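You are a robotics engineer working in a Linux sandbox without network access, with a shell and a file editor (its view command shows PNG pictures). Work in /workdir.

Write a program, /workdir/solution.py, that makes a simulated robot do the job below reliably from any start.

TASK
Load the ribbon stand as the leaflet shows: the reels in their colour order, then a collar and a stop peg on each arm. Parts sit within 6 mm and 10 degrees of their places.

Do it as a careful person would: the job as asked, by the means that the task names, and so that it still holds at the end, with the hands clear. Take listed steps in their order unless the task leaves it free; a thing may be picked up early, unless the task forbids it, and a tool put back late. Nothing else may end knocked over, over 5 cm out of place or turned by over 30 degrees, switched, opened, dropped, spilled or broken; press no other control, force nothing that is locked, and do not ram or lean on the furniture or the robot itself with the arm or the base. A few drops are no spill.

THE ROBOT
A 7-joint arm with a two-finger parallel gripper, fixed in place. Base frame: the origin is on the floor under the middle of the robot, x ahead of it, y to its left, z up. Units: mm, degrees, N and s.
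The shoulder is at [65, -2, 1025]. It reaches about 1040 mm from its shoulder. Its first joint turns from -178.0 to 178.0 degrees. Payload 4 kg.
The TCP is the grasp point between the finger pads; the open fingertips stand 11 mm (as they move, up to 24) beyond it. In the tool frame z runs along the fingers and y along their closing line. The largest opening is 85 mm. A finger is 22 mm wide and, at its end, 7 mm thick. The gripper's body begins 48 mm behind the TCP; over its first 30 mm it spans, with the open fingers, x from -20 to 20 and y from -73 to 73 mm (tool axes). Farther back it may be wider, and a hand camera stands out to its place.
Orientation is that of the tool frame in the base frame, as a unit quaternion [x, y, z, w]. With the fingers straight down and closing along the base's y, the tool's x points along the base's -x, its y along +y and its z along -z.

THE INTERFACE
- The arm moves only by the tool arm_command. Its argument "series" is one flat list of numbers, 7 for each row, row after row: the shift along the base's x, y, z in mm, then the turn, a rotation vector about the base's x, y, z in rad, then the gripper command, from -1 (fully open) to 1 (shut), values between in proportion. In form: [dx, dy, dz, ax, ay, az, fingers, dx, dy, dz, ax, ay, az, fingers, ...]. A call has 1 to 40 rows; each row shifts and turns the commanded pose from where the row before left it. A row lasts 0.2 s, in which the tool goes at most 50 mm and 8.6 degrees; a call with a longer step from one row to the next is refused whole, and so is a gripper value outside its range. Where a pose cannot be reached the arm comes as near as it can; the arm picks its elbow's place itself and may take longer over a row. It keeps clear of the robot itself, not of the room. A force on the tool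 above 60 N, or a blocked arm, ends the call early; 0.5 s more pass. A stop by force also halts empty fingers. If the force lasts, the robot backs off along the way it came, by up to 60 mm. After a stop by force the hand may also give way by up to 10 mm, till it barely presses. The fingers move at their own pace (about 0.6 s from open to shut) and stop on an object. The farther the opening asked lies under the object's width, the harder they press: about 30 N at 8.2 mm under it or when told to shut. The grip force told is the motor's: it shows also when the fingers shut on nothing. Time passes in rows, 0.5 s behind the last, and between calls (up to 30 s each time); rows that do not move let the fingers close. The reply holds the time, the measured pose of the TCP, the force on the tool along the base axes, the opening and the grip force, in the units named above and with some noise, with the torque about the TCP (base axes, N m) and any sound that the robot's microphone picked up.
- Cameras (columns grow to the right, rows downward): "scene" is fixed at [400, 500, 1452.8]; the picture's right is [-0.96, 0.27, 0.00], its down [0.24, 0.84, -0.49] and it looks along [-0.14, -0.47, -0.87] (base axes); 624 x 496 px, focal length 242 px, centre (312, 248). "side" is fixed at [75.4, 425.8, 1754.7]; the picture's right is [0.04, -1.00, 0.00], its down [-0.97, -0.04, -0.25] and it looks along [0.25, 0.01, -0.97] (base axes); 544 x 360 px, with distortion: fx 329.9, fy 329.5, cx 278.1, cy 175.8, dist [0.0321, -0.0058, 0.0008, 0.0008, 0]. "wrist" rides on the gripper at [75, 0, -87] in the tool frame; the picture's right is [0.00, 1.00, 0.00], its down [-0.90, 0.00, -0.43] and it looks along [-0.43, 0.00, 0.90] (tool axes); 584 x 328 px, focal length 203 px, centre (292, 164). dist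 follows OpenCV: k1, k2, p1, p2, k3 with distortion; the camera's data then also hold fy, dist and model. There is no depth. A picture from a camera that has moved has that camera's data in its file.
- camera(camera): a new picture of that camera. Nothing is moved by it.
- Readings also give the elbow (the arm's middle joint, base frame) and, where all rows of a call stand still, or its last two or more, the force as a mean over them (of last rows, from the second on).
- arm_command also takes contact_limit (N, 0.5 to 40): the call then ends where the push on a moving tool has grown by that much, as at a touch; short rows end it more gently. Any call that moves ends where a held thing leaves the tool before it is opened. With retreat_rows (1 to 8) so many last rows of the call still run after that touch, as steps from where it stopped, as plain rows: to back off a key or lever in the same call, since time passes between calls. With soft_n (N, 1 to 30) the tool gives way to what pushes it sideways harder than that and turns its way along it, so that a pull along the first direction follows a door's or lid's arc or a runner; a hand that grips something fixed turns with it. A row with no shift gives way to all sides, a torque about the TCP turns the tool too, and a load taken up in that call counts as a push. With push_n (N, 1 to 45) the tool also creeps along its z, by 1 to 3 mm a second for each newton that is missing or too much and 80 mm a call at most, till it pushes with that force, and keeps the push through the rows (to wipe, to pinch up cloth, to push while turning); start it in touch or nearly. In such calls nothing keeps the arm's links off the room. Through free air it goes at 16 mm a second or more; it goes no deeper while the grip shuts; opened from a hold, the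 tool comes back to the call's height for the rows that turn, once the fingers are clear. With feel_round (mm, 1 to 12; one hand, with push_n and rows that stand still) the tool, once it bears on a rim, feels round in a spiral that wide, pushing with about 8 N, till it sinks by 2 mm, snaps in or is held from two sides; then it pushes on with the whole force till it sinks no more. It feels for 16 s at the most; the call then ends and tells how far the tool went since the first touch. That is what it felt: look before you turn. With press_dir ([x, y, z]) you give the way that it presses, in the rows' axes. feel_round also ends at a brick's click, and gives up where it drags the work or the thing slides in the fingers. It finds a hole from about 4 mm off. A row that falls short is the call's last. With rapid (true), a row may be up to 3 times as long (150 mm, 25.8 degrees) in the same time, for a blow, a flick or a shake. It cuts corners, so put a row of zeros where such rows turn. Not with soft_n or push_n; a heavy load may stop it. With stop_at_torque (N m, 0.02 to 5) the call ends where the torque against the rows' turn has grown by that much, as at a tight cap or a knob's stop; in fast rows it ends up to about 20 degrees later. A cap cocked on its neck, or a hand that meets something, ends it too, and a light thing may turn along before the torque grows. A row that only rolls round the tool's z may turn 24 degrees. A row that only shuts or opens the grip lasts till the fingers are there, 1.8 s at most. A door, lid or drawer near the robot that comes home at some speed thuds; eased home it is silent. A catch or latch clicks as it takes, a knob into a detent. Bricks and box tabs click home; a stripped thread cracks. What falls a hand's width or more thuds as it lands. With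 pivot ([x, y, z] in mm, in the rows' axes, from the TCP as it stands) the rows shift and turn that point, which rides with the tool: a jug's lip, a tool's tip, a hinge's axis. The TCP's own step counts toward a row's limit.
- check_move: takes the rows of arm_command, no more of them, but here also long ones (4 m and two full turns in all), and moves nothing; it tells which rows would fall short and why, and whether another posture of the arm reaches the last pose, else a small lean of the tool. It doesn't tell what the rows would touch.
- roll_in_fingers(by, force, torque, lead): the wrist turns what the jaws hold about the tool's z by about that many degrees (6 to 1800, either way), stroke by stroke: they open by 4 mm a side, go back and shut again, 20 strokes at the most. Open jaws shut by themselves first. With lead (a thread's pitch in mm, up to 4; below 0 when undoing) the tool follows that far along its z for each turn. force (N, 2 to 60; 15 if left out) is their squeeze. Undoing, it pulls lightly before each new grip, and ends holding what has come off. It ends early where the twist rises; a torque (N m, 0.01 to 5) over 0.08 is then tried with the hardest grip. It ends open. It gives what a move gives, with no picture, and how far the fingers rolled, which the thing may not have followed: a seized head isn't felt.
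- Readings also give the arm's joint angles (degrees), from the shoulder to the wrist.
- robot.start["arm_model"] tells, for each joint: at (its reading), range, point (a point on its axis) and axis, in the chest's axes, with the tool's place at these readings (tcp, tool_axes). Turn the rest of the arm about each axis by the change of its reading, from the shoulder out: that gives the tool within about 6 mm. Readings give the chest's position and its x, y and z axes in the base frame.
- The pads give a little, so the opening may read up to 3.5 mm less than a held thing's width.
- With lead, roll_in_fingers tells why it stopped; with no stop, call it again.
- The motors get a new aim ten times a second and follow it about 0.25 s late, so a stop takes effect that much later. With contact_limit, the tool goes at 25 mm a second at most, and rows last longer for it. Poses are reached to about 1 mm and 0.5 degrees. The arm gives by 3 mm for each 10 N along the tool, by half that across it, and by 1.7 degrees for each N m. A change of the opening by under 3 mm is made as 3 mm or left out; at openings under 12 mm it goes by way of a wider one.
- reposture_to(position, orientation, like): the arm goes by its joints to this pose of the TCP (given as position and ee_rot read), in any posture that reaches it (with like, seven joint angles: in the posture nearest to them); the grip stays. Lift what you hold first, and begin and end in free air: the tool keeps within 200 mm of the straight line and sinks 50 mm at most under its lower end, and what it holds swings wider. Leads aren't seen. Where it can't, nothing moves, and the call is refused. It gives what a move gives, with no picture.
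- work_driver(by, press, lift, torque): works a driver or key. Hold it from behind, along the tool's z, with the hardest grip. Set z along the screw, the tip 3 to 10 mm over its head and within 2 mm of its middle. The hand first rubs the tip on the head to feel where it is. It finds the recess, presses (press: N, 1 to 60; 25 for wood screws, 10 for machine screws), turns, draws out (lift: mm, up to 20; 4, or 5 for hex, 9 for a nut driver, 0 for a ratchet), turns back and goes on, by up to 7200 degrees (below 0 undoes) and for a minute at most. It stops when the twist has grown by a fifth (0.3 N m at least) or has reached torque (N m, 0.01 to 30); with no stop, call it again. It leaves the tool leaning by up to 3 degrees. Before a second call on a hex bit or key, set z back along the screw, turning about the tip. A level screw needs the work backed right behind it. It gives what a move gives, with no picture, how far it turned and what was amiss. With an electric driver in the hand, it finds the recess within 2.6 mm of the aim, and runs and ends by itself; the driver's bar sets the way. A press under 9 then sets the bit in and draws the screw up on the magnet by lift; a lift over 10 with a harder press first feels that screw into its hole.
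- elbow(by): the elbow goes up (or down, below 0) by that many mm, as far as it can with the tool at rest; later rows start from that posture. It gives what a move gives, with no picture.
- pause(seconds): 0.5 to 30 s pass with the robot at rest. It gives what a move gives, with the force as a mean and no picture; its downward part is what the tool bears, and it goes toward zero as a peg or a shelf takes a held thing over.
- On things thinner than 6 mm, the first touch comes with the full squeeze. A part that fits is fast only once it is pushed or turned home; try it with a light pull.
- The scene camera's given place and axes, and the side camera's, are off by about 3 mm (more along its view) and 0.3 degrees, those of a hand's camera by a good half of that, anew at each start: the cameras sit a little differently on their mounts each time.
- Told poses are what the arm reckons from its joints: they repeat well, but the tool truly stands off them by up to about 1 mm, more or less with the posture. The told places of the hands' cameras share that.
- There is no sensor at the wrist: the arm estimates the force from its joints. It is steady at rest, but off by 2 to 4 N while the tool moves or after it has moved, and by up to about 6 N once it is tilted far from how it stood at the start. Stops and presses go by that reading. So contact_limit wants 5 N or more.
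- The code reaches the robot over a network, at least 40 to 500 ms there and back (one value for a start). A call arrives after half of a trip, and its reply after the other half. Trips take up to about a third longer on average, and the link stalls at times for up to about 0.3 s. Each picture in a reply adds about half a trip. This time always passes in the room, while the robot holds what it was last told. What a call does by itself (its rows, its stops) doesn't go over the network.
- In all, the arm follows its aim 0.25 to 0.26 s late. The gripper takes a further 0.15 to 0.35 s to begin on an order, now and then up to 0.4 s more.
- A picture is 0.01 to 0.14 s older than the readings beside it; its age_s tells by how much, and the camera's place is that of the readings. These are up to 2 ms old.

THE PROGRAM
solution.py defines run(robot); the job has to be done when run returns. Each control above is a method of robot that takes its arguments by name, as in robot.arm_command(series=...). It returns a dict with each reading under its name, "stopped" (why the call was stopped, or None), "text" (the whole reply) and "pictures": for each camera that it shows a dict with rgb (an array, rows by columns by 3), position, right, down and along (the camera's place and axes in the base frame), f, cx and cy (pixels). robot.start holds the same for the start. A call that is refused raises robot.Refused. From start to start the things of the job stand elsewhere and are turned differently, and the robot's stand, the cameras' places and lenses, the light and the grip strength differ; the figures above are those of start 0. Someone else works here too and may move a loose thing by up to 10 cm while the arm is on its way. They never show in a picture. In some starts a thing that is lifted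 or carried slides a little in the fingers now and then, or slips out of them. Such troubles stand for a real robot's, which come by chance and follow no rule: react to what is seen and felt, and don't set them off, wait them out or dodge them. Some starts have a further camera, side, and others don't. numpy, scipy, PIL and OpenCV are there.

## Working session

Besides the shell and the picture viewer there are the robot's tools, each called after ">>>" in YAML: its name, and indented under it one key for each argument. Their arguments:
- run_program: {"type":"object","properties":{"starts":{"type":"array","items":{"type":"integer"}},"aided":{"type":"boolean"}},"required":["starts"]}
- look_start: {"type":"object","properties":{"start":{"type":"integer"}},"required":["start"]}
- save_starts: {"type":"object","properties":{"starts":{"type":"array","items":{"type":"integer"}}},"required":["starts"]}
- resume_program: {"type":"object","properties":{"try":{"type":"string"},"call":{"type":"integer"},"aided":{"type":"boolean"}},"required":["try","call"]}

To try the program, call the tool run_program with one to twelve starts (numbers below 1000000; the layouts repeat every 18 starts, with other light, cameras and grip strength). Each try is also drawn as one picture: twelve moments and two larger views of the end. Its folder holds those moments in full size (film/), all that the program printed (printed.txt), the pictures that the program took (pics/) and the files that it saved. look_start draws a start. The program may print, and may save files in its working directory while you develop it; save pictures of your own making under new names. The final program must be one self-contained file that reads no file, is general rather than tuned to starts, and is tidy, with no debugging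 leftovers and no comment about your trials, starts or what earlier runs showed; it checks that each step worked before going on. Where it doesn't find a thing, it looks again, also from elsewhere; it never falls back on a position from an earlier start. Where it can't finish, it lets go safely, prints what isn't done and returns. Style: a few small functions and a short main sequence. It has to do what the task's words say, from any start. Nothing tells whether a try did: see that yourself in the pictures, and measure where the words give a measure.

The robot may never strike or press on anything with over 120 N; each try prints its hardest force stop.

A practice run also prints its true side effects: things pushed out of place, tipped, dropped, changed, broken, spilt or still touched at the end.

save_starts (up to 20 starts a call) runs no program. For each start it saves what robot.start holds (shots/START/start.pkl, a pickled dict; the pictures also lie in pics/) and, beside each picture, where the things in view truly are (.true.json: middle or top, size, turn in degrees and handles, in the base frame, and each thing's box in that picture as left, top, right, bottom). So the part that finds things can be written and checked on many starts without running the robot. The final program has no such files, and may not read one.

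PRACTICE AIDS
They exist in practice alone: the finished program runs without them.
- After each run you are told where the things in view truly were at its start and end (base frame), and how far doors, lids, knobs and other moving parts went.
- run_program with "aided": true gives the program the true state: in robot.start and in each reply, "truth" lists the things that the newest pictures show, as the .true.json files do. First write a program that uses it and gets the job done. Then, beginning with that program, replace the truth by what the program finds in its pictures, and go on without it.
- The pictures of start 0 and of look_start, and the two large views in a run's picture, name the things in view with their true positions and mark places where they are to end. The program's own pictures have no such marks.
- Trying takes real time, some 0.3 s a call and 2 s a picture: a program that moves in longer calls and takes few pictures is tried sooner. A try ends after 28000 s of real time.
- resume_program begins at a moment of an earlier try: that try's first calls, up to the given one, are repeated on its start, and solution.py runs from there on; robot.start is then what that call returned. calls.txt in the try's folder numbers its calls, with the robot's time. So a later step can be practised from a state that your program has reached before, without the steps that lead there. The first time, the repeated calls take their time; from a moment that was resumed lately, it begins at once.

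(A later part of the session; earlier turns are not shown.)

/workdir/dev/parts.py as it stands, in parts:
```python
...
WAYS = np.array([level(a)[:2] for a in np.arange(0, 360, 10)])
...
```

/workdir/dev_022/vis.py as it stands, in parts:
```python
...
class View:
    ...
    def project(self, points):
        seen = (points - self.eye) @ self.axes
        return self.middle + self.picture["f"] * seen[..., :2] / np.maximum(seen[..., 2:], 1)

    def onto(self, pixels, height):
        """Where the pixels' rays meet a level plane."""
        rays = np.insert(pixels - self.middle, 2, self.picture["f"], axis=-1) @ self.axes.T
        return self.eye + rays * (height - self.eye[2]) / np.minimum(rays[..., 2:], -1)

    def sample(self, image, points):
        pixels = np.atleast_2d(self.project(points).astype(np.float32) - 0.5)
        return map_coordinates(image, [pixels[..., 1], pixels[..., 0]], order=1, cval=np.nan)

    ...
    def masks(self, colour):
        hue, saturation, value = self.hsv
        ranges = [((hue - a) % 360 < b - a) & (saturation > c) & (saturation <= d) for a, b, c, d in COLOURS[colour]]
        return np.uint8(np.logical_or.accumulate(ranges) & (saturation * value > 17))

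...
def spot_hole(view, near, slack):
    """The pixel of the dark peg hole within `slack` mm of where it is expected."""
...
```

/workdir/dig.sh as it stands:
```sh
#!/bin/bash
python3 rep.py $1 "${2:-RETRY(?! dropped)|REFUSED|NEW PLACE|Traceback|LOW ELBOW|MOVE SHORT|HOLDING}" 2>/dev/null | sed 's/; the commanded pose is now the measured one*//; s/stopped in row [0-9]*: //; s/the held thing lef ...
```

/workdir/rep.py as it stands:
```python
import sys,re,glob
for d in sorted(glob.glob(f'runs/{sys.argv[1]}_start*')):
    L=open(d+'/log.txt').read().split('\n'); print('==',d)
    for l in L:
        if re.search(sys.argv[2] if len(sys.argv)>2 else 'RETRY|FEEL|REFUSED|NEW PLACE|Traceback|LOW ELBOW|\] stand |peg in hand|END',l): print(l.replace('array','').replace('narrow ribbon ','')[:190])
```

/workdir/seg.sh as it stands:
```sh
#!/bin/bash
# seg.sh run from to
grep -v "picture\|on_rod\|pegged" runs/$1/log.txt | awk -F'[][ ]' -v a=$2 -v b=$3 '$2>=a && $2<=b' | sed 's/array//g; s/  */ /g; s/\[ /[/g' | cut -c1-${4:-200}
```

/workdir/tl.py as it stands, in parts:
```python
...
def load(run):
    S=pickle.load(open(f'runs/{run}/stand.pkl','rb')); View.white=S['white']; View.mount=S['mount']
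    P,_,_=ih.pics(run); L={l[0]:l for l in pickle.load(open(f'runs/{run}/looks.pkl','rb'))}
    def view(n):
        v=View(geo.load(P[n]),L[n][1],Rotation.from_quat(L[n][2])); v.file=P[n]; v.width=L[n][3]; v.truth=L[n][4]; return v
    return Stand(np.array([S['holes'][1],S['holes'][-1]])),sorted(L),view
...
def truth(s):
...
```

>>> run_program:
  starts: [48,49,50,51,52,53,54,55,56,57,58,59]
  aided: true

```text
start 48: the program ran to its end; ended at 1208 s after 538 calls; force stops 0; side effects: none; picture: runs/022_start48/film.png
truly, at the start (base frame, mm): narrow ribbon reel middle [332.0, 464.0, 763.0], turned 130.0 degrees; narrow ribbon reel middle [549.0, 247.0, 763.0], turned 130.0 degrees; narrow ribbon reel middle [373.0, 423.0, 763.0], turned 130.0 degrees; narrow ribbon reel middle [590.0, 206.0, 763.0], turned 130.0 degrees; narrow ribbon reel middle [291.0, 505.0, 763.0], turned 130.0 degrees; narrow ribbon reel middle [508.0, 288.0, 763.0], turned 130.0 degrees; wooden collar middle [250.0, 546.0, 754.0], turned -49.0 degrees; stop peg middle [321.0, 618.0, 737.0], turned -77.0 degrees; wooden collar middle [631.0, 165.0, 754.0], turned -49.0 degrees; stop peg middle [647.0, 213.0, 738.0], turned -37.0 degrees
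truly, at the end (base frame, mm): narrow ribbon reel middle [537.0, 492.0, 838.0], turned 45.0 degrees; narrow ribbon reel middle [519.0, 511.0, 838.0], turned 45.0 degrees; narrow ribbon reel middle [501.0, 529.0, 838.0], turned 45.0 degrees; narrow ribbon reel middle [577.0, 453.0, 838.0], turned -135.0 degrees; narrow ribbon reel middle [595.0, 434.0, 838.0], turned -135.0 degrees; narrow ribbon reel middle [614.0, 416.0, 838.0], turned -135.0 degrees; wooden collar middle [486.0, 543.0, 838.0], turned 45.0 degrees; stop peg middle [640.0, 389.0, 844.0], turned 171.0 degrees; stop peg middle [589.0, 335.0, 754.0], turned -129.0 degrees; leaflet middle [677.0, 613.0, 863.0], turned -49.0 degrees
truly, parts that move: light switch rocker turns from -7 (shut) to 7 (open) degrees: 7 at the start, 7 to 7 on the way, 7 at the end
Stopped: no peg in sight
Not done: peg on the left arm

start 49: the program ran to its end; ended at 738 s after 394 calls; force stops 0; side effects: none; picture: runs/022_start49/film.png
truly, at the start (base frame, mm): narrow ribbon reel middle [332.0, 464.0, 763.0], turned 130.0 degrees; narrow ribbon reel middle [549.0, 247.0, 763.0], turned 130.0 degrees; narrow ribbon reel middle [373.0, 423.0, 763.0], turned 130.0 degrees; narrow ribbon reel middle [590.0, 206.0, 763.0], turned 130.0 degrees; narrow ribbon reel middle [291.0, 505.0, 763.0], turned 130.0 degrees; narrow ribbon reel middle [508.0, 288.0, 763.0], turned 130.0 degrees; wooden collar middle [250.0, 546.0, 754.0], turned -49.0 degrees; stop peg middle [515.0, 166.0, 737.0], turned -62.0 degrees; wooden collar middle [631.0, 165.0, 754.0], turned -49.0 degrees; stop peg middle [511.0, 366.0, 737.0], turned 132.0 degrees
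truly, at the end (base frame, mm): narrow ribbon reel middle [537.0, 492.0, 838.0], turned 45.0 degrees; narrow ribbon reel middle [519.0, 511.0, 838.0], turned -135.0 degrees; narrow ribbon reel middle [501.0, 529.0, 838.0], turned -135.0 degrees; narrow ribbon reel middle [577.0, 453.0, 838.0], turned 45.0 degrees; narrow ribbon reel middle [595.0, 434.0, 838.0], turned 45.0 degrees; narrow ribbon reel middle [614.0, 416.0, 838.0], turned 45.0 degrees; wooden collar middle [486.0, 543.0, 838.0], turned 45.0 degrees; stop peg middle [641.0, 389.0, 844.0], turned 168.0 degrees; wooden collar middle [628.0, 402.0, 838.0], turned 45.0 degrees; stop peg middle [474.0, 556.0, 844.0], turned 79.0 degrees
truly, parts that move: light switch rocker turns from -7 (shut) to 7 (open) degrees: 7 at the start, 7 to 7 on the way, 7 at the end

start 50: the program ran to its end; ended at 1020 s after 512 calls; force stops 0; side effects: none; picture: runs/022_start50/film.png
truly, at the start (base frame, mm): narrow ribbon reel middle [226.0, 429.0, 763.0], turned 130.0 degrees; narrow ribbon reel middle [443.0, 212.0, 763.0], turned 130.0 degrees; narrow ribbon reel middle [267.0, 387.0, 763.0], turned 130.0 degrees; narrow ribbon reel middle [484.0, 171.0, 763.0], turned 130.0 degrees; narrow ribbon reel middle [185.0, 470.0, 763.0], turned 130.0 degrees; narrow ribbon reel middle [402.0, 253.0, 763.0], turned 130.0 degrees; wooden collar middle [144.0, 511.0, 754.0], turned -49.0 degrees; stop peg middle [309.0, 254.0, 737.0], turned -180.0 degrees; wooden collar middle [525.0, 130.0, 754.0], turned -49.0 degrees; stop peg middle [425.0, 124.0, 737.0], turned -58.0 degrees
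truly, at the end (base frame, mm): narrow ribbon reel middle [431.0, 457.0, 838.0], turned 45.0 degrees; narrow ribbon reel middle [413.0, 475.0, 838.0], turned 46.0 degrees; narrow ribbon reel middle [394.0, 494.0, 838.0], turned 45.0 degrees; narrow ribbon reel middle [623.0, 336.0, 759.0], turned 46.0 degrees; narrow ribbon reel middle [484.0, 404.0, 838.0], turned 45.0 degrees; narrow ribbon reel middle [503.0, 385.0, 838.0], turned 45.0 degrees; wooden collar middle [379.0, 509.0, 838.0], turned 44.0 degrees; stop peg middle [309.0, 254.0, 737.0], turned -180.0 degrees; wooden collar middle [517.0, 371.0, 838.0], turned 45.0 degrees; stop peg middle [425.0, 124.0, 737.0], turned -58.0 degrees; leaflet middle [626.0, 609.0, 863.0], turned -48.0 degrees; waxed holder block middle [653.0, -12.0, 746.0], turned 43.0 degrees; stick-on rosette middle [780.0, 80.0, 740.0], turned -45.0 degrees
truly, parts that move: light switch rocker turns from -7 (shut) to 7 (open) degrees: 7 at the start, 7 to 7 on the way, 7 at the end
Stopped: the rings are not snug
Not done: rings on the right arm
Not done: rings on the left arm
Not done: peg on the right arm
Not done: peg on the left arm

start 51: the program ran to its end; ended at 839 s after 392 calls; force stops 0; side effects: none; picture: runs/022_start51/film.png
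truly, at the start (base frame, mm): narrow ribbon reel middle [297.0, 499.0, 763.0], turned 130.0 degrees; narrow ribbon reel middle [513.0, 283.0, 763.0], turned 130.0 degrees; narrow ribbon reel middle [338.0, 458.0, 763.0], turned 130.0 degrees; narrow ribbon reel middle [554.0, 242.0, 763.0], turned 130.0 degrees; narrow ribbon reel middle [256.0, 540.0, 763.0], turned 130.0 degrees; narrow ribbon reel middle [472.0, 324.0, 763.0], turned 130.0 degrees; wooden collar middle [215.0, 581.0, 754.0], turned -49.0 degrees; stop peg middle [367.0, 535.0, 737.0], turned -49.0 degrees; wooden collar middle [595.0, 201.0, 754.0], turned -49.0 degrees; stop peg middle [240.0, 652.0, 737.0], turned 71.0 degrees
truly, at the end (base frame, mm): narrow ribbon reel middle [502.0, 528.0, 838.0], turned 45.0 degrees; narrow ribbon reel middle [484.0, 546.0, 838.0], turned 45.0 degrees; narrow ribbon reel middle [465.0, 564.0, 838.0], turned 45.0 degrees; narrow ribbon reel middle [542.0, 488.0, 838.0], turned 45.0 degrees; narrow ribbon reel middle [560.0, 470.0, 838.0], turned 45.0 degrees; narrow ribbon reel middle [578.0, 451.0, 838.0], turned 45.0 degrees; wooden collar middle [451.0, 579.0, 838.0], turned 45.0 degrees; stop peg middle [606.0, 424.0, 844.0], turned 146.0 degrees; wooden collar middle [593.0, 437.0, 838.0], turned 45.0 degrees; stop peg middle [438.0, 592.0, 844.0], turned 79.0 degrees
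truly, parts that move: light switch rocker turns from -7 (shut) to 7 (open) degrees: 7 at the start, 7 to 7 on the way, 7 at the end

start 52: the program ran to its end; ended at 664 s after 374 calls; force stops 0; side effects: ribbon collar r on the floor; picture: runs/022_start52/film.png
truly, at the start (base frame, mm): narrow ribbon reel middle [332.0, 464.0, 763.0], turned 130.0 degrees; narrow ribbon reel middle [549.0, 247.0, 763.0], turned 130.0 degrees; narrow ribbon reel middle [373.0, 423.0, 763.0], turned 130.0 degrees; narrow ribbon reel middle [590.0, 206.0, 763.0], turned 130.0 degrees; narrow ribbon reel middle [291.0, 505.0, 763.0], turned 130.0 degrees; narrow ribbon reel middle [508.0, 288.0, 763.0], turned 130.0 degrees; wooden collar middle [250.0, 546.0, 754.0], turned -49.0 degrees; stop peg middle [466.0, 390.0, 737.0], turned 26.0 degrees; wooden collar middle [631.0, 165.0, 754.0], turned -49.0 degrees; stop peg middle [444.0, 247.0, 737.0], turned 65.0 degrees
truly, at the end (base frame, mm): narrow ribbon reel middle [537.0, 493.0, 838.0], turned 45.0 degrees; narrow ribbon reel middle [518.0, 511.0, 838.0], turned 46.0 degrees; narrow ribbon reel middle [500.0, 530.0, 838.0], turned 47.0 degrees; narrow ribbon reel middle [577.0, 452.0, 838.0], turned 45.0 degrees; narrow ribbon reel middle [596.0, 434.0, 838.0], turned 45.0 degrees; narrow ribbon reel middle [615.0, 415.0, 838.0], turned -135.0 degrees; wooden collar middle [629.0, 400.0, 838.0], turned 42.0 degrees; stop peg middle [362.0, 539.0, 737.0], turned -164.0 degrees; wooden collar middle [-151.0, 1712.0, 20.0], turned -57.0 degrees; stop peg middle [444.0, 247.0, 737.0], turned 65.0 degrees
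truly, parts that move: light switch rocker turns from -7 (shut) to 7 (open) degrees: 7 at the start, 7 to 7 on the way, 7 at the end
Stopped: no collar in sight
Not done: collar on the left arm
Not done: rings on the right arm
Not done: rings on the left arm
Not done: peg on the right arm
Not done: peg on the left arm

start 53: the program ran to its end; ended at 596 s after 362 calls; force stops 0; side effects: none; picture: runs/022_start53/film.png
truly, at the start (base frame, mm): narrow ribbon reel middle [262.0, 464.0, 763.0], turned 130.0 degrees; narrow ribbon reel middle [478.0, 247.0, 763.0], turned 130.0 degrees; narrow ribbon reel middle [303.0, 423.0, 763.0], turned 130.0 degrees; narrow ribbon reel middle [519.0, 206.0, 763.0], turned 130.0 degrees; narrow ribbon reel middle [221.0, 505.0, 763.0], turned 130.0 degrees; narrow ribbon reel middle [437.0, 288.0, 763.0], turned 130.0 degrees; wooden collar middle [180.0, 546.0, 754.0], turned -49.0 degrees; stop peg middle [404.0, 393.0, 737.0], turned 33.0 degrees; wooden collar middle [560.0, 165.0, 754.0], turned -49.0 degrees; stop peg middle [420.0, 229.0, 737.0], turned -45.0 degrees
truly, at the end (base frame, mm): narrow ribbon reel middle [467.0, 492.0, 838.0], turned 45.0 degrees; narrow ribbon reel middle [448.0, 511.0, 838.0], turned 45.0 degrees; narrow ribbon reel middle [430.0, 529.0, 838.0], turned 45.0 degrees; narrow ribbon reel middle [506.0, 453.0, 838.0], turned 45.0 degrees; narrow ribbon reel middle [525.0, 434.0, 838.0], turned 45.0 degrees; narrow ribbon reel middle [543.0, 416.0, 838.0], turned -135.0 degrees; wooden collar middle [416.0, 543.0, 838.0], turned 45.0 degrees; stop peg middle [403.0, 555.0, 844.0], turned 101.0 degrees; wooden collar middle [557.0, 402.0, 838.0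], turned 45.0 degrees; stop peg middle [570.0, 389.0, 844.0], turned 169.0 degrees
truly, parts that move: light switch rocker turns from -7 (shut) to 7 (open) degrees: 7 at the start, 7 to 7 on the way, 7 at the end

start 54: the program ran to its end; ended at 834 s after 474 calls; force stops 0; side effects: none; picture: runs/022_start54/film.png
truly, at the start (base frame, mm): narrow ribbon reel middle [226.0, 499.0, 763.0], turned 130.0 degrees; narrow ribbon reel middle [443.0, 283.0, 763.0], turned 130.0 degrees; narrow ribbon reel middle [267.0, 458.0, 763.0], turned 130.0 degrees; narrow ribbon reel middle [484.0, 242.0, 763.0], turned 130.0 degrees; narrow ribbon reel middle [185.0, 540.0, 763.0], turned 130.0 degrees; narrow ribbon reel middle [402.0, 324.0, 763.0], turned 130.0 degrees; wooden collar middle [144.0, 581.0, 754.0], turned -49.0 degrees; stop peg middle [219.0, 417.0, 737.0], turned 17.0 degrees; wooden collar middle [525.0, 201.0, 754.0], turned -49.0 degrees; stop peg middle [582.0, 234.0, 737.0], turned 8.0 degrees
truly, at the end (base frame, mm): narrow ribbon reel middle [431.0, 527.0, 838.0], turned 45.0 degrees; narrow ribbon reel middle [413.0, 546.0, 838.0], turned -135.0 degrees; narrow ribbon reel middle [395.0, 564.0, 838.0], turned 45.0 degrees; narrow ribbon reel middle [471.0, 488.0, 838.0], turned 45.0 degrees; narrow ribbon reel middle [489.0, 469.0, 838.0], turned -135.0 degrees; narrow ribbon reel middle [508.0, 451.0, 838.0], turned -135.0 degrees; wooden collar middle [380.0, 578.0, 838.0], turned 45.0 degrees; stop peg middle [368.0, 591.0, 844.0], turned 57.0 degrees; wooden collar middle [522.0, 437.0, 838.0], turned 45.0 degrees; stop peg middle [535.0, 424.0, 844.0], turned -173.0 degrees
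truly, parts that move: light switch rocker turns from -7 (shut) to 7 (open) degrees: 7 at the start, 7 to 7 on the way, 7 at the end

start 55: the program ran to its end; ended at 616 s after 368 calls; force stops 0; side effects: none; picture: runs/022_start55/film.png
truly, at the start (base frame, mm): narrow ribbon reel middle [368.0, 429.0, 763.0], turned 130.0 degrees; narrow ribbon reel middle [584.0, 212.0, 763.0], turned 130.0 degrees; narrow ribbon reel middle [409.0, 387.0, 763.0], turned 130.0 degrees; narrow ribbon reel middle [625.0, 171.0, 763.0], turned 130.0 degrees; narrow ribbon reel middle [327.0, 470.0, 763.0], turned 130.0 degrees; narrow ribbon reel middle [543.0, 253.0, 763.0], turned 130.0 degrees; wooden collar middle [286.0, 511.0, 754.0], turned -49.0 degrees; stop peg middle [479.0, 189.0, 737.0], turned 168.0 degrees; wooden collar middle [666.0, 130.0, 754.0], turned -49.0 degrees; stop peg middle [468.0, 469.0, 737.0], turned 11.0 degrees
truly, at the end (base frame, mm): narrow ribbon reel middle [573.0, 457.0, 838.0], turned 45.0 degrees; narrow ribbon reel middle [554.0, 475.0, 838.0], turned 45.0 degrees; narrow ribbon reel middle [536.0, 494.0, 838.0], turned -135.0 degrees; narrow ribbon reel middle [612.0, 417.0, 838.0], turned 45.0 degrees; narrow ribbon reel middle [631.0, 399.0, 838.0], turned 45.0 degrees; narrow ribbon reel middle [649.0, 380.0, 838.0], turned 45.0 degrees; wooden collar middle [522.0, 508.0, 838.0], turned 45.0 degrees; stop peg middle [675.0, 354.0, 844.0], turned 146.0 degrees; wooden collar middle [663.0, 366.0, 838.0], turned 45.0 degrees; stop peg middle [510.0, 520.0, 844.0], turned 98.0 degrees
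truly, parts that move: light switch rocker turns from -7 (shut) to 7 (open) degrees: 7 at the start, 7 to 7 on the way, 7 at the end

start 56: the program ran to its end; ended at 2241 s after 870 calls; force stops 0; side effects: none; picture: runs/022_start56/film.png
truly, at the start (base frame, mm): narrow ribbon reel middle [262.0, 535.0, 763.0], turned 130.0 degrees; narrow ribbon reel middle [478.0, 318.0, 763.0], turned 130.0 degrees; narrow ribbon reel middle [303.0, 494.0, 763.0], turned 130.0 degrees; narrow ribbon reel middle [519.0, 277.0, 763.0], turned 130.0 degrees; narrow ribbon reel middle [221.0, 576.0, 763.0], turned 130.0 degrees; narrow ribbon reel middle [437.0, 359.0, 763.0], turned 130.0 degrees; wooden collar middle [180.0, 617.0, 754.0], turned -49.0 degrees; stop peg middle [467.0, 455.0, 737.0], turned -154.0 degrees; wooden collar middle [560.0, 236.0, 754.0], turned -49.0 degrees; stop peg middle [118.0, 567.0, 737.0], turned -79.0 degrees
truly, at the end (base frame, mm): narrow ribbon reel middle [262.0, 535.0, 763.0], turned 130.0 degrees; narrow ribbon reel middle [478.0, 318.0, 763.0], turned 130.0 degrees; narrow ribbon reel middle [303.0, 494.0, 763.0], turned 130.0 degrees; narrow ribbon reel middle [578.0, 385.0, 759.0], turned -150.0 degrees; narrow ribbon reel middle [221.0, 576.0, 763.0], turned 130.0 degrees; narrow ribbon reel middle [437.0, 359.0, 763.0], turned 130.0 degrees; wooden collar middle [180.0, 617.0, 754.0], turned -49.0 degrees; stop peg middle [467.0, 455.0, 737.0], turned -154.0 degrees; wooden collar middle [560.0, 236.0, 754.0], turned -49.0 degrees; stop peg middle [118.0, 567.0, 737.0], turned -79.0 degrees; waxed holder block middle [688.0, 94.0, 746.0], turned 43.0 degrees; stick-on rosette middle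 [815.0, 186.0, 740.0], turned -45.0 degrees; leaflet middle [567.0, 730.0, 863.0], turned -36.0 degrees; waxed holder block middle [742.0, 40.0, 746.0], turned 45.0 degrees
truly, parts that move: light switch rocker turns from -7 (shut) to 7 (open) degrees: 7 at the start, 7 to 7 on the way, 7 at the end
Stopped: the blue did not go on
Not done: blue on the right arm
Not done: red on the left arm
Not done: pink on the right arm
Not done: yellow on the left arm
Not done: purple on the right arm
Not done: green on the left arm
Not done: collar on the right arm
Not done: collar on the left arm
Not done: rings on the right arm
Not done: rings on the left arm
Not done: peg on the right arm
Not done: peg on the left arm

start 57: the program ran to its end; ended at 2558 s after 1038 calls; force stops 0; side effects: none; picture: runs/022_start57/film.png
truly, at the start (base frame, mm): narrow ribbon reel middle [262.0, 464.0, 763.0], turned 130.0 degrees; narrow ribbon reel middle [478.0, 247.0, 763.0], turned 130.0 degrees; narrow ribbon reel middle [303.0, 423.0, 763.0], turned 130.0 degrees; narrow ribbon reel middle [519.0, 206.0, 763.0], turned 130.0 degrees; narrow ribbon reel middle [221.0, 505.0, 763.0], turned 130.0 degrees; narrow ribbon reel middle [437.0, 288.0, 763.0], turned 130.0 degrees; wooden collar middle [180.0, 546.0, 754.0], turned -49.0 degrees; stop peg middle [384.0, 241.0, 737.0], turned 80.0 degrees; wooden collar middle [560.0, 165.0, 754.0], turned -49.0 degrees; stop peg middle [342.0, 523.0, 737.0], turned -179.0 degrees
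truly, at the end (base frame, mm): narrow ribbon reel middle [262.0, 464.0, 763.0], turned 130.0 degrees; narrow ribbon reel middle [478.0, 247.0, 763.0], turned 130.0 degrees; narrow ribbon reel middle [303.0, 423.0, 763.0], turned 130.0 degrees; narrow ribbon reel middle [609.0, 233.0, 759.0], turned -135.0 degrees; narrow ribbon reel middle [221.0, 505.0, 763.0], turned 130.0 degrees; narrow ribbon reel middle [437.0, 288.0, 763.0], turned 130.0 degrees; wooden collar middle [180.0, 546.0, 754.0], turned -49.0 degrees; stop peg middle [384.0, 241.0, 737.0], turned 80.0 degrees; wooden collar middle [560.0, 165.0, 754.0], turned -49.0 degrees; stop peg middle [342.0, 523.0, 737.0], turned -179.0 degrees; waxed holder block middle [688.0, 23.0, 746.0], turned 43.0 degrees; stick-on rosette middle [815.0, 115.0, 740.0], turned -45.0 degrees; waxed holder block middle [742.0, -31.0, 746.0], turned 45.0 degrees; leaflet middle [630.0, 588.0, 863.0], turned -54.0 degrees; waxed holder block middle [797.0, -86.0, 746.0], turned 47.0 degrees; knobbed lid middle [874.0, -116.0, 743.0], turned -45.0 degrees
truly, parts that move: light switch rocker turns from -7 (shut) to 7 (open) degrees: 7 at the start, 7 to 7 on the way, 7 at the end
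Stopped: the blue did not go on
Not done: blue on the right arm
Not done: red on the left arm
Not done: pink on the right arm
Not done: yellow on the left arm
Not done: purple on the right arm
Not done: green on the left arm
Not done: collar on the right arm
Not done: collar on the left arm
Not done: rings on the right arm
Not done: rings on the left arm
Not done: peg on the right arm
Not done: peg on the left arm

start 58: the program ran to its end; ended at 677 s after 391 calls; force stops 0; side effects: none; picture: runs/022_start58/film.png
truly, at the start (base frame, mm): narrow ribbon reel middle [368.0, 429.0, 763.0], turned 130.0 degrees; narrow ribbon reel middle [584.0, 212.0, 763.0], turned 130.0 degrees; narrow ribbon reel middle [409.0, 387.0, 763.0], turned 130.0 degrees; narrow ribbon reel middle [625.0, 171.0, 763.0], turned 130.0 degrees; narrow ribbon reel middle [327.0, 470.0, 763.0], turned 130.0 degrees; narrow ribbon reel middle [543.0, 253.0, 763.0], turned 130.0 degrees; wooden collar middle [286.0, 511.0, 754.0], turned -49.0 degrees; stop peg middle [414.0, 618.0, 737.0], turned -168.0 degrees; wooden collar middle [666.0, 130.0, 754.0], turned -49.0 degrees; stop peg middle [563.0, 95.0, 737.0], turned -80.0 degrees
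truly, at the end (base frame, mm): narrow ribbon reel middle [573.0, 457.0, 838.0], turned 45.0 degrees; narrow ribbon reel middle [554.0, 475.0, 838.0], turned 45.0 degrees; narrow ribbon reel middle [536.0, 494.0, 838.0], turned 45.0 degrees; narrow ribbon reel middle [612.0, 417.0, 838.0], turned 45.0 degrees; narrow ribbon reel middle [631.0, 399.0, 838.0], turned 45.0 degrees; narrow ribbon reel middle [649.0, 380.0, 838.0], turned -135.0 degrees; wooden collar middle [522.0, 508.0, 838.0], turned 45.0 degrees; stop peg middle [510.0, 520.0, 844.0], turned 79.0 degrees; wooden collar middle [663.0, 366.0, 838.0], turned 45.0 degrees; stop peg middle [676.0, 354.0, 844.0], turned 146.0 degrees
truly, parts that move: light switch rocker turns from -7 (shut) to 7 (open) degrees: 7 at the start, 7 to 7 on the way, 7 at the end

start 59: the program ran to its end; ended at 248 s after 163 calls; force stops 0; side effects: ribbon blue on the floor; picture: runs/022_start59/film.png
truly, at the start (base frame, mm): narrow ribbon reel middle [297.0, 429.0, 763.0], turned 130.0 degrees; narrow ribbon reel middle [513.0, 212.0, 763.0], turned 130.0 degrees; narrow ribbon reel middle [338.0, 387.0, 763.0], turned 130.0 degrees; narrow ribbon reel middle [554.0, 171.0, 763.0], turned 130.0 degrees; narrow ribbon reel middle [256.0, 470.0, 763.0], turned 130.0 degrees; narrow ribbon reel middle [472.0, 253.0, 763.0], turned 130.0 degrees; wooden collar middle [215.0, 511.0, 754.0], turned -49.0 degrees; stop peg middle [256.0, 373.0, 737.0], turned -36.0 degrees; wooden collar middle [595.0, 130.0, 754.0], turned -49.0 degrees; stop peg middle [738.0, 183.0, 737.0], turned 58.0 degrees; waxed holder block middle [723.0, -12.0, 746.0], turned 43.0 degrees
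truly, at the end (base frame, mm): narrow ribbon reel middle [297.0, 429.0, 763.0], turned 130.0 degrees; narrow ribbon reel middle [513.0, 212.0, 763.0], turned 130.0 degrees; narrow ribbon reel middle [338.0, 387.0, 763.0], turned 130.0 degrees; narrow ribbon reel middle [-74.0, -456.0, 29.0], turned -135.0 degrees; narrow ribbon reel middle [256.0, 470.0, 763.0], turned 130.0 degrees; narrow ribbon reel middle [472.0, 253.0, 763.0], turned 130.0 degrees; wooden collar middle [215.0, 511.0, 754.0], turned -49.0 degrees; stop peg middle [256.0, 373.0, 737.0], turned -36.0 degrees; wooden collar middle [595.0, 130.0, 754.0], turned -49.0 degrees; stop peg middle [738.0, 183.0, 737.0], turned 58.0 degrees
truly, parts that move: light switch rocker turns from -7 (shut) to 7 (open) degrees: 7 at the start, 7 to 7 on the way, 7 at the end
Stopped: no blue in sight
Not done: blue on the right arm
Not done: red on the left arm
Not done: pink on the right arm
Not done: yellow on the left arm
Not done: purple on the right arm
Not done: green on the left arm
Not done: collar on the right arm
Not done: collar on the left arm
Not done: rings on the right arm
Not done: rings on the left arm
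Not done: peg on the right arm
Not done: peg on the left arm
```

```bash
cd /workdir && ./dig.sh 022 'RETRY|REFUSED|Traceback|LOW ELBOW|MOVE SHORT|HOLDING' 100 | awk '/^==/{c=0} {c++; if(c<=9) print}'
```

```text
== runs/022_start48
[284 621s] RETRY the peg needs another grasp at [-246.5 -105.8 116.3] w 6.1
[316 694s] RETRY SLIP at [-130.8 -72.3 181. ] w 0.0
[361 787s] RETRY out of reach at [0. -251.3 359.3] w 50.4
[366 797s] RETRY no peg in sight at [-169.9 -231.2 359.5] w 50.4
[371 808s] RETRY out of reach at [169.6 -231.5 359.5] w 50.4
[379 826s] RETRY no peg in sight at [69.7 -111.3 133.1] w 50.4
[396 863s] RETRY the fingers missed the peg at [-76.4 -4.5 27.4] w 0.0
[406 887s] RETRY out of reach at [121.6 -98.3 132.5] w 50.4
== runs/022_start49
[286 526s] RETRY the peg needs another grasp at [-184.7 -259.4 116.4] w 13.7
[346 641s] RETRY the peg needs another grasp at [-42.7 -93.1 116.9] w 13.7
== runs/022_start50
[62 98s] RETRY SLIP at [-192.3 -23.5 116.5] w 27.5
[78 135s] RETRY out of reach at [-193.5 5.4 183.3] w 85.1
[83 143s] RETRY no blue in sight at [170. -231.7 359.7] w 85.1
[88 150s] RETRY out of reach at [0.2 -151.3 359.3] w 85.1
[93 158s] RETRY out of reach at [-280.2 -131.7 359.5] w 85.1
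[101 177s] RETRY out of reach at [-230.8 44.2 182. ] w 85.1
[107 192s] RETRY out of reach at [-200.3 -11.5 359.2] w 85.1
[119 211s] RETRY out of reach at [-195.4 6.9 183.8] w 85.1
== runs/022_start51
[272 583s] RETRY the peg needs another grasp at [130. -103.9 115.7] w 14.0
[340 725s] RETRY the peg needs another grasp at [287.5 -90.5 115.9] w 14.0
== runs/022_start52
[108 179s] RETRY SLIP at [194.4 -109.5 118.4] w 19.9
[233 403s] RETRY SLIP at [-259.9 -153.1 118.9] w 28.3
[278 492s] RETRY no collar in sight at [-0.2 -251.2 358.8] w 66.5
[283 499s] RETRY no collar in sight at [-170.4 -231.2 359.3] w 66.5
[288 509s] RETRY no collar in sight at [170.1 -231.7 358.9] w 66.5
[293 517s] RETRY no collar in sight at [0.3 -151.5 359.4] w 66.5
[298 525s] RETRY no collar in sight at [-279.9 -131.5 358.8] w 66.0
[303 536s] RETRY no collar in sight at [279.7 -131.2 359.2] w 66.0
== runs/022_start53
[275 454s] RETRY the peg needs another grasp at [-127.7 -229.2 117.7] w 13.9
== runs/022_start54
[136 229s] RETRY SLIP at [193. -2.1 117.3] w 31.7
[163 277s] RETRY the yellow needs another grasp at [174.3 -15.5 79.9] w 57.6
[242 416s] RETRY SLIP at [195.1 -107.8 117.8] w 17.3
[256 439s] REFUSED reposture_to it found no way there; nothing moved
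[256 439s] RETRY it found no way there; nothing moved at [-169.9 -230.9 359. ] w 85.3
[271 466s] RETRY the green needs another grasp at [133.6 -87. 118.4] w 58.7
[272 472s] TRAVEL HOLDING [83.5, 37.7, 3.2, 106.4, 64.1, 27.5, 72.5]
[425 741s] RETRY the peg needs another grasp at [87.6 -234.6 115.6] w 14.0
== runs/022_start55
[278 460s] RETRY the peg needs another grasp at [-87.5 -244.4 117.4] w 13.9
== runs/022_start56
[77 168s] RETRY the blue did not go on at [-193.6 1.5 117.3] w 57.6
[100 216s] RETRY SLIP at [-221.5 -35.8 118.1] w 25.2
[144 339s] RETRY the blue did not go on at [-195. -0.7 121.3] w 58.3
[194 477s] RETRY the blue did not go on at [-199.4 -0.5 121.7] w 58.0
[243 612s] RETRY the blue did not go on at [-195.7 -1.2 121.7] w 57.6
[289 737s] RETRY the blue did not go on at [-196.5 -1.2 120. ] w 58.3
[325 812s] RETRY SLIP at [-156.8 -2.2 117.8] w 39.2
[339 843s] RETRY out of reach at [199.9 -11.4 359.4] w 85.3
== runs/022_start57
[82 161s] RETRY the blue did not go on at [-192.4 1.8 116.6] w 57.6
[135 287s] RETRY the blue did not go on at [-196.5 0.9 119.1] w 57.6
[187 413s] RETRY the blue did not go on at [-195.6 0.4 118.6] w 57.6
[239 536s] RETRY the blue did not go on at [-197.2 0.3 120.4] w 58.3
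[287 663s] RETRY the blue did not go on at [-194.2 -0.1 121.2] w 57.6
[334 780s] RETRY the blue did not go on at [-195.6 0.7 119.7] w 58.3
[385 914s] RETRY the blue did not go on at [-193.8 0.7 118.9] w 58.3
[433 1035s] RETRY the blue did not go on at [-195. 0.3 119.5] w 58.0
== runs/022_start58
[277 479s] RETRY the peg needs another grasp at [-215.4 -278.5 116.8] w 14.0
[340 587s] RETRY the peg needs another grasp at [265.6 10.6 115.7] w 14.0
== runs/022_start59
[59 84s] RETRY SLIP at [-211.7 -164.2 117.6] w 42.0
[72 110s] RETRY no blue in sight at [-170.1 -230.8 359.1] w 85.2
[77 118s] RETRY no blue in sight at [169.6 -231.6 359.9] w 85.2
[82 125s] RETRY no blue in sight at [-0.1 -151.2 359.1] w 85.2
[87 132s] RETRY no blue in sight at [-279.9 -131.3 359.6] w 85.2
[92 141s] RETRY no blue in sight at [279.7 -131.4 358.9] w 85.2
[97 150s] RETRY no blue in sight at [-200.2 -11. 359.7] w 85.2
[102 157s] RETRY no blue in sight at [199.6 -11.1 359.1] w 85.2
```

```bash
cd /workdir && ./seg.sh 022_start56 38 85 170; echo; ./seg.sh 022_start57 38 70 170
```

```text
[40 64s] adjust 11 [[403.03, 626.62, 847.86], [558.18, 452.58, 847.83]] rms 1.56
[40 64s] stand [403.03, 626.62, 847.86] [558.18, 452.58, 847.83] table 731.04 mount [0.21, -1.34, -0.21, -0.02, -0.02, 0.18]
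[41 65s] OVERLOOK 0
[43 69s] rings [('yellow', -164, -149, 31), ('blue', -221, -146, 31), ('purple', -106, -153, 31), ('collar', -279, -143, 22), ('collar', 258, -177, 22)] 9
[44 71s] spot blue eye 470 [-221.4 -146.1 31. ] ax 135/0 m0.62 err [0.2 0. -1. ]
[47 76s] spot blue eye 276 [-221.4 -146. 31. ] ax 135/0 m0.27 err [0.1 0.1 -1. ]
[49 77s] spot blue eye 195 [-221.7 -146.1 31. ] ax 135/0 m0.42 err [-0.1 0. -1. ]
[50 78s] close_in (([-221.7, -146.1, 38. ]), ([134.8, 0. , 180. ]))
[52 83s] guarded: short by [0.2 0.2 0.2]
[54 87s] picked blue [0.2 0. 7.3] [-1. -0. 0.] w 57.6
[54 87s] carry to [-193.8 -1.9 117. ] z [0. 25.9 -96.6] x [-100. 0. -0.]
[58 93s] in hand blue [-0.2 -0. 6.5] pitch 1.4 was [0.2 0. 7.3] true (([0.3, -0.5, 6.5]), 90) w 57.6
[60 95s] arm_command STOP stopped in row 5: touch [1.0, -1.9, -0.3] w 57.6
[60 97s] guarded: short by [-124.1 0. -0.4]
[61 97s] FEEL [0.3 2. 1.5] [3.5, -8.1, 0.3]
[62 114s] arm_command STOP stopped in row 4: touch [0.0, -3.3, -0.7] w 57.6
[62 116s] guarded: short by [-123.8 -0.1 -0.3]
[64 118s] in hand blue [-0.1 0. 6.4] pitch 1.4 was [-0.2 -0. 6.5] true (([-0.2, 0.2, 6.6]), 91) w 57.6
[66 120s] arm_command STOP stopped in row 5: touch [-0.3, -1.5, -0.5] w 57.6
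[66 122s] guarded: short by [-124.2 -0. -0. ]
[67 122s] FEEL [0.3 1.9 1.9] [3.3, -6.8, -1.3]
[68 139s] arm_command STOP stopped in row 4: touch [0.4, -1.7, -0.3] w 57.6
[68 140s] guarded: short by [-123.7 -0.2 0. ]
[70 142s] in hand blue [-0.1 0. 6.4] pitch 1.4 was [-0.1 0. 6.4] true (([1.3, -0.3, 6.2]), 90) w 57.6
[74 146s] arm_command STOP stopped in row 5: touch [-1.1, -1.8, -0.8] w 57.6
[74 147s] guarded: short by [-124.2 0.7 -0.4]
[75 147s] FEEL [0.3 0.8 1.1] [2.6, -8.7, -1.8]
[76 165s] arm_command STOP stopped in row 4: touch [1.5, -2.1, 0.1] w 57.6
[76 166s] guarded: short by [-124.1 1.4 -0.2]
[77 168s] RETRY the blue did not go on at [-193.6 1.5 117.3] w 57.6
[77 168s] SET DOWN
[77 168s] carry to [-220.3 -35. 105.4] z [2.4 -0.1 -100. ] x [-99.8 5.7 -2.4]
[82 180s] arm_command STOP stopped in row 12: touch [0.0, -2.0, 1.7] w 57.6
[82 183s] guarded: short by [0.2 0.6 14.1]
[83 183s] arm_command STOP stopped in row 3: touch [-0.3, -1.1, 1.6] w 57.6
[83 184s] guarded: short by [-0.1 0.4 50. ]
[83 184s] release at [-219.9 -34.3 34.4] [-0.3, -1.1, 1.6]

[39 57s] adjust 12 [[402.59, 555.63, 847.22], [561.68, 381.53, 845.2]] rms 1.53
[42 60s] adjust 13 [[402.48, 555.38, 847.85], [560.33, 381.3, 846.45]] rms 1.68
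[42 60s] stand [402.48, 555.38, 847.85] [560.33, 381.3, 846.45] table 730.35 mount [-0.18, -0.27, -1.95, -0.03, 0.16, 0.21]
[43 61s] OVERLOOK 0
[45 65s] rings [('yellow', -162, -152, 31), ('blue', -220, -148, 31), ('purple', -104, -154, 31), ('collar', -278, -146, 22)] 9
[46 67s] spot blue eye 472 [-220.1 -148.3 31. ] ax 135/0 m0.62 err [-0.5 0. -1.6]
[49 71s] spot blue eye 277 [-218.5 -147.9 31. ] ax 135/0 m0.21 err [1.1 0.5 -1.6]
[51 72s] spot blue eye 197 [-218.6 -147.1 31. ] ax 135/0 m0.66 err [1. 1.2 -1.6]
[52 73s] close_in (([-218.6, -147.1, 38. ]), ([135., 0., 180.]))
[54 78s] guarded: short by [0.4 0.2 -0.1]
[56 81s] picked blue [0.3 0. 6.7] [-1. 0. 0.] w 57.6
[56 81s] carry to [-193.7 -1.7 116.5] z [-0. 25.9 -96.6] x [-100. -0. 0.]
[60 87s] in hand blue [0.3 -0. 4.6] pitch 1.3 was [0.3 0. 6.7] true (([1.8, 0.4, 5.1]), 90) w 57.6
[63 89s] arm_command STOP stopped in row 5: touch [0.3, 0.4, -1.2] w 57.6
[63 91s] guarded: short by [-122.6 0.5 -0.4]
[64 91s] FEEL [-0. 1.2 2.1] [2.2, -7.8, -0.8]
[65 108s] arm_command STOP stopped in row 4: touch [-0.6, -2.5, -0.7] w 57.6
[65 110s] guarded: short by [-122.8 0.4 -0.3]
[67 111s] in hand blue [0.5 -0. 4.4] pitch 1.3 was [0.3 -0. 4.6] true (([1.9, -0.3, 4.5]), 91) w 57.6
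[70 114s] arm_command STOP stopped in row 5: touch [2.0, 0.3, -1.7] w 57.6
[70 115s] guarded: short by [-122.7 -0.7 -0.6]
```

```bash
cd /workdir && for s in 56 57; do ./seg.sh 022_start$s 0 42 170; done; grep -h "adjust" runs/0{18,19,22}_*/log.txt | awk '{print $4, $NF}' | awk '$1>=10{print $2}' | sort -n | tail -22 | tr '\n' ' '
```

```text
[3 9s] rod [486.4 540.6 842.2]
[6 13s] rod [487.1 541.2 844.5]
[9 19s] adjust 2 [[403.97, 627.43, 848.16], [570.95, 460.65, 848.16]] rms 0.00
[12 22s] adjust 4 [[404.72, 626.92, 847.04], [562.26, 451.41, 847.0]] rms 2.46
[15 26s] adjust 5 [[404.65, 626.8, 847.15], [562.27, 451.35, 847.11]] rms 2.20
[18 30s] adjust 5 [[404.65, 626.8, 847.15], [562.27, 451.35, 847.11]] rms 2.20
[21 34s] adjust 6 [[404.02, 627.33, 846.47], [561.66, 451.93, 846.4]] rms 2.00
[25 44s] adjust 8 [[403.14, 627.47, 846.7], [559.42, 452.67, 846.79]] rms 1.69
[28 48s] adjust 9 [[403.03, 627.5, 846.7], [559.47, 452.64, 846.78]] rms 1.58
[31 52s] adjust 9 [[403.03, 627.5, 846.7], [559.47, 452.64, 846.78]] rms 1.58
[34 57s] adjust 10 [[403.04, 627.34, 846.9], [559.39, 452.72, 847.0]] rms 1.48
[37 60s] adjust 10 [[403.04, 627.34, 846.9], [559.39, 452.72, 847.0]] rms 1.48
[40 64s] adjust 11 [[403.03, 626.62, 847.86], [558.18, 452.58, 847.83]] rms 1.56
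[40 64s] stand [403.03, 626.62, 847.86] [558.18, 452.58, 847.83] table 731.04 mount [0.21, -1.34, -0.21, -0.02, -0.02, 0.18]
[41 65s] OVERLOOK 0
[3 9s] rod [484.5 472.7 843.5]
[6 12s] rod [485.1 473.6 843.6]
[9 17s] adjust 2 [[401.95, 555.41, 846.7], [569.54, 389.25, 846.7]] rms 0.00
[12 20s] adjust 4 [[402.35, 553.1, 841.34], [563.51, 380.77, 841.25]] rms 1.78
[15 23s] adjust 5 [[402.74, 554.48, 844.7], [563.99, 382.39, 844.44]] rms 1.71
[18 27s] adjust 5 [[402.73, 554.5, 844.8], [564.0, 382.42, 844.55]] rms 1.71
[21 30s] adjust 6 [[402.68, 554.79, 847.96], [564.01, 382.78, 847.69]] rms 1.57
[24 34s] adjust 7 [[401.66, 554.55, 847.96], [562.61, 382.2, 847.66]] rms 1.43
[27 43s] adjust 9 [[401.8, 555.16, 847.46], [561.42, 382.68, 847.05]] rms 1.43
[30 46s] adjust 10 [[402.8, 556.16, 846.58], [562.43, 383.67, 845.99]] rms 1.41
[33 50s] adjust 11 [[402.09, 555.1, 847.68], [561.96, 381.74, 846.01]] rms 1.49
[36 54s] adjust 12 [[402.59, 555.63, 847.22], [561.68, 381.53, 845.2]] rms 1.53
[39 57s] adjust 12 [[402.59, 555.63, 847.22], [561.68, 381.53, 845.2]] rms 1.53
[42 60s] adjust 13 [[402.48, 555.38, 847.85], [560.33, 381.3, 846.45]] rms 1.68
[42 60s] stand [402.48, 555.38, 847.85] [560.33, 381.3, 846.45] table 730.35 mount [-0.18, -0.27, -1.95, -0.03, 0.16, 0.21]
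1.39 1.40 1.40 1.41 1.47 1.47 1.48 1.48 1.49 1.53 1.53 1.53 1.53 1.56 1.60 1.66 1.67 1.68 1.70 1.71 1.74 1.74 
```

```bash
cd /workdir && cat > t38.py <<'EOF'
from tl import *
ims=[]
for run in ('022_start56','022_start57'):
    st,N,view=load(run); T,tst=truth(int(run.split('t')[-1]))
    for n in N[2:6]:
        v=view(n); h=tst.holes[-1]; p=v.project(h); q=p.astype(int)
        rgb=np.pad(np.clip(v.rgb,0,255).astype(np.uint8),((50,50),(50,50),(0,0)))
        if not (0<q[0]<584 and 0<q[1]<328): ims.append(np.zeros((300,300,3),np.uint8)); continue
        im=cv2.resize(rgb[q[1]+25:q[1]+75,q[0]+25:q[0]+75],(300,300),interpolation=cv2.INTER_CUBIC)
        for hh,c in ((h,(0,255,0)),(st.holes[-1],(255,0,0))):
            cv2.circle(im,tuple(((v.project(hh)-q+25)*6).astype(int).tolist()),4,c,-1)
        s=spot_hole(v,h,15)
        if s is not None: cv2.circle(im,tuple(((s-q+25)*6).astype(int).tolist()),10,(0,0,255),1)
        ims.append(im)
cv2.imwrite('v/a.png',np.vstack([np.hstack(ims[i:i+4]) for i in range(0,len(ims),4)])[...,::-1])
EOF
python3 t38.py
```

```text
(no output)
```

View /workdir/v/a.png

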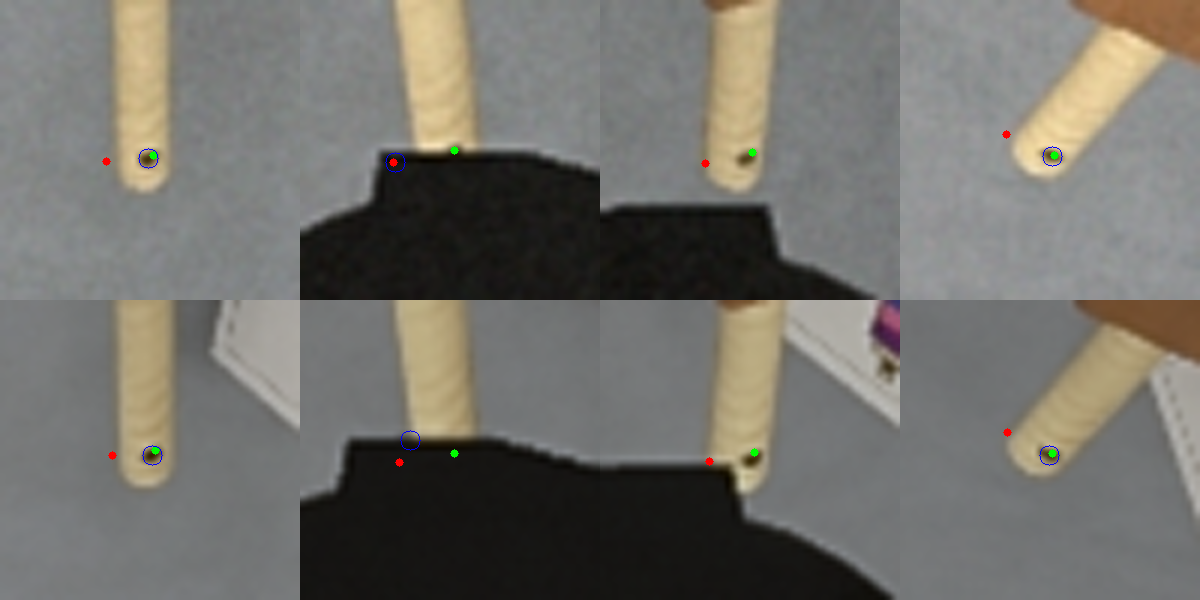

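```bash
cd /workdir && cat > t39.py <<'EOF'
from tl import *
import re
rows=[]
for run in sorted(glob.glob('runs/01[89]_*')+glob.glob('runs/022_*')):
    run=run[5:]; st,N,view=load(run); T,tst=truth(int(run.split('t')[-1]))
    end=int(re.search(r'\[(\d+) \d+s\] stand',open(f'runs/{run}/log.txt').read())[1])
    good=[0,0]
    for n in [k for k in N if k<=end][2:]:
        v=view(n); M=np.float32(v.masks('collar')[-1])
        for i,side in enumerate((1,-1)):
            h=tst.holes[side] if run[-2:] in('56','57') else st.holes[side]
            s=spot_hole(v,h,15)
            if s is None: continue
            c=v.onto(s,h[2]); e=np.linalg.norm(s-v.project(h))
            ring=c+6.5*np.c_[WAYS,0*WAYS[:,0]]
            rows.append((e,np.mean(v.sample(M,ring)))); good[i]+=e<1
    print(run,good,end='; ')
R=np.array(rows); print(); print('true',np.percentile(R[R[:,0]<1.6,1],[0,1,5,50]),len(R),'false',R[R[:,0]>=1.6].round(2).tolist()); print(np.percentile(R[R[:,0]<1.6,0],[50,90,99]))
EOF
python3 t39.py
```

```text
018_start10 [np.int64(6), np.int64(8)]; 018_start12 [np.int64(8), np.int64(7)]; 018_start5 [np.int64(7), np.int64(7)]; 018_start6 [np.int64(8), np.int64(7)]; 018_start7 [np.int64(8), np.int64(8)]; 018_start8 [np.int64(7), np.int64(7)]; 019_start27 [np.int64(8), np.int64(7)]; 019_start29 [np.int64(8), np.int64(8)]; 019_start31 [np.int64(5), np.int64(5)]; 019_start32 [np.int64(5), np.int64(5)]; 019_start33 [np.int64(9), np.int64(7)]; 019_start34 [np.int64(8), np.int64(7)]; 019_start35 [np.int64(8), np.int64(8)]; 019_start40 [np.int64(6), np.int64(7)]; 022_start48 [np.int64(6), np.int64(8)]; 022_start49 [np.int64(7), np.int64(6)]; 022_start50 [np.int64(8), np.int64(8)]; 022_start51 [np.int64(4), np.int64(5)]; 022_start52 [np.int64(8), np.int64(8)]; 022_start53 [np.int64(8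), np.int64(6)]; 022_start54 [np.int64(6), np.int64(7)]; 022_start55 [np.int64(7), np.int64(8)]; 022_start56 [np.int64(6), np.int64(4)]; 022_start57 [np.int64(2), np.int64(4)]; 022_start58 [np.int64(7), np.int64(8)]; 022_start59 [np.int64(8), np.int64(9)]; 
true [0.57 0.73 0.78 0.95] 380 false [[6.8, 0.22], [7.49, 0.21], [8.18, 0.21], [7.92, 0.17], [5.72, 0.42], [12.41, 0.41], [9.98, 0.17], [1.68, 0.84], [1.84, 1.0], [7.56, 0.35], [2.12, 0.92], [7.55, 0.91]]
[0.21 0.61 1.22]
```

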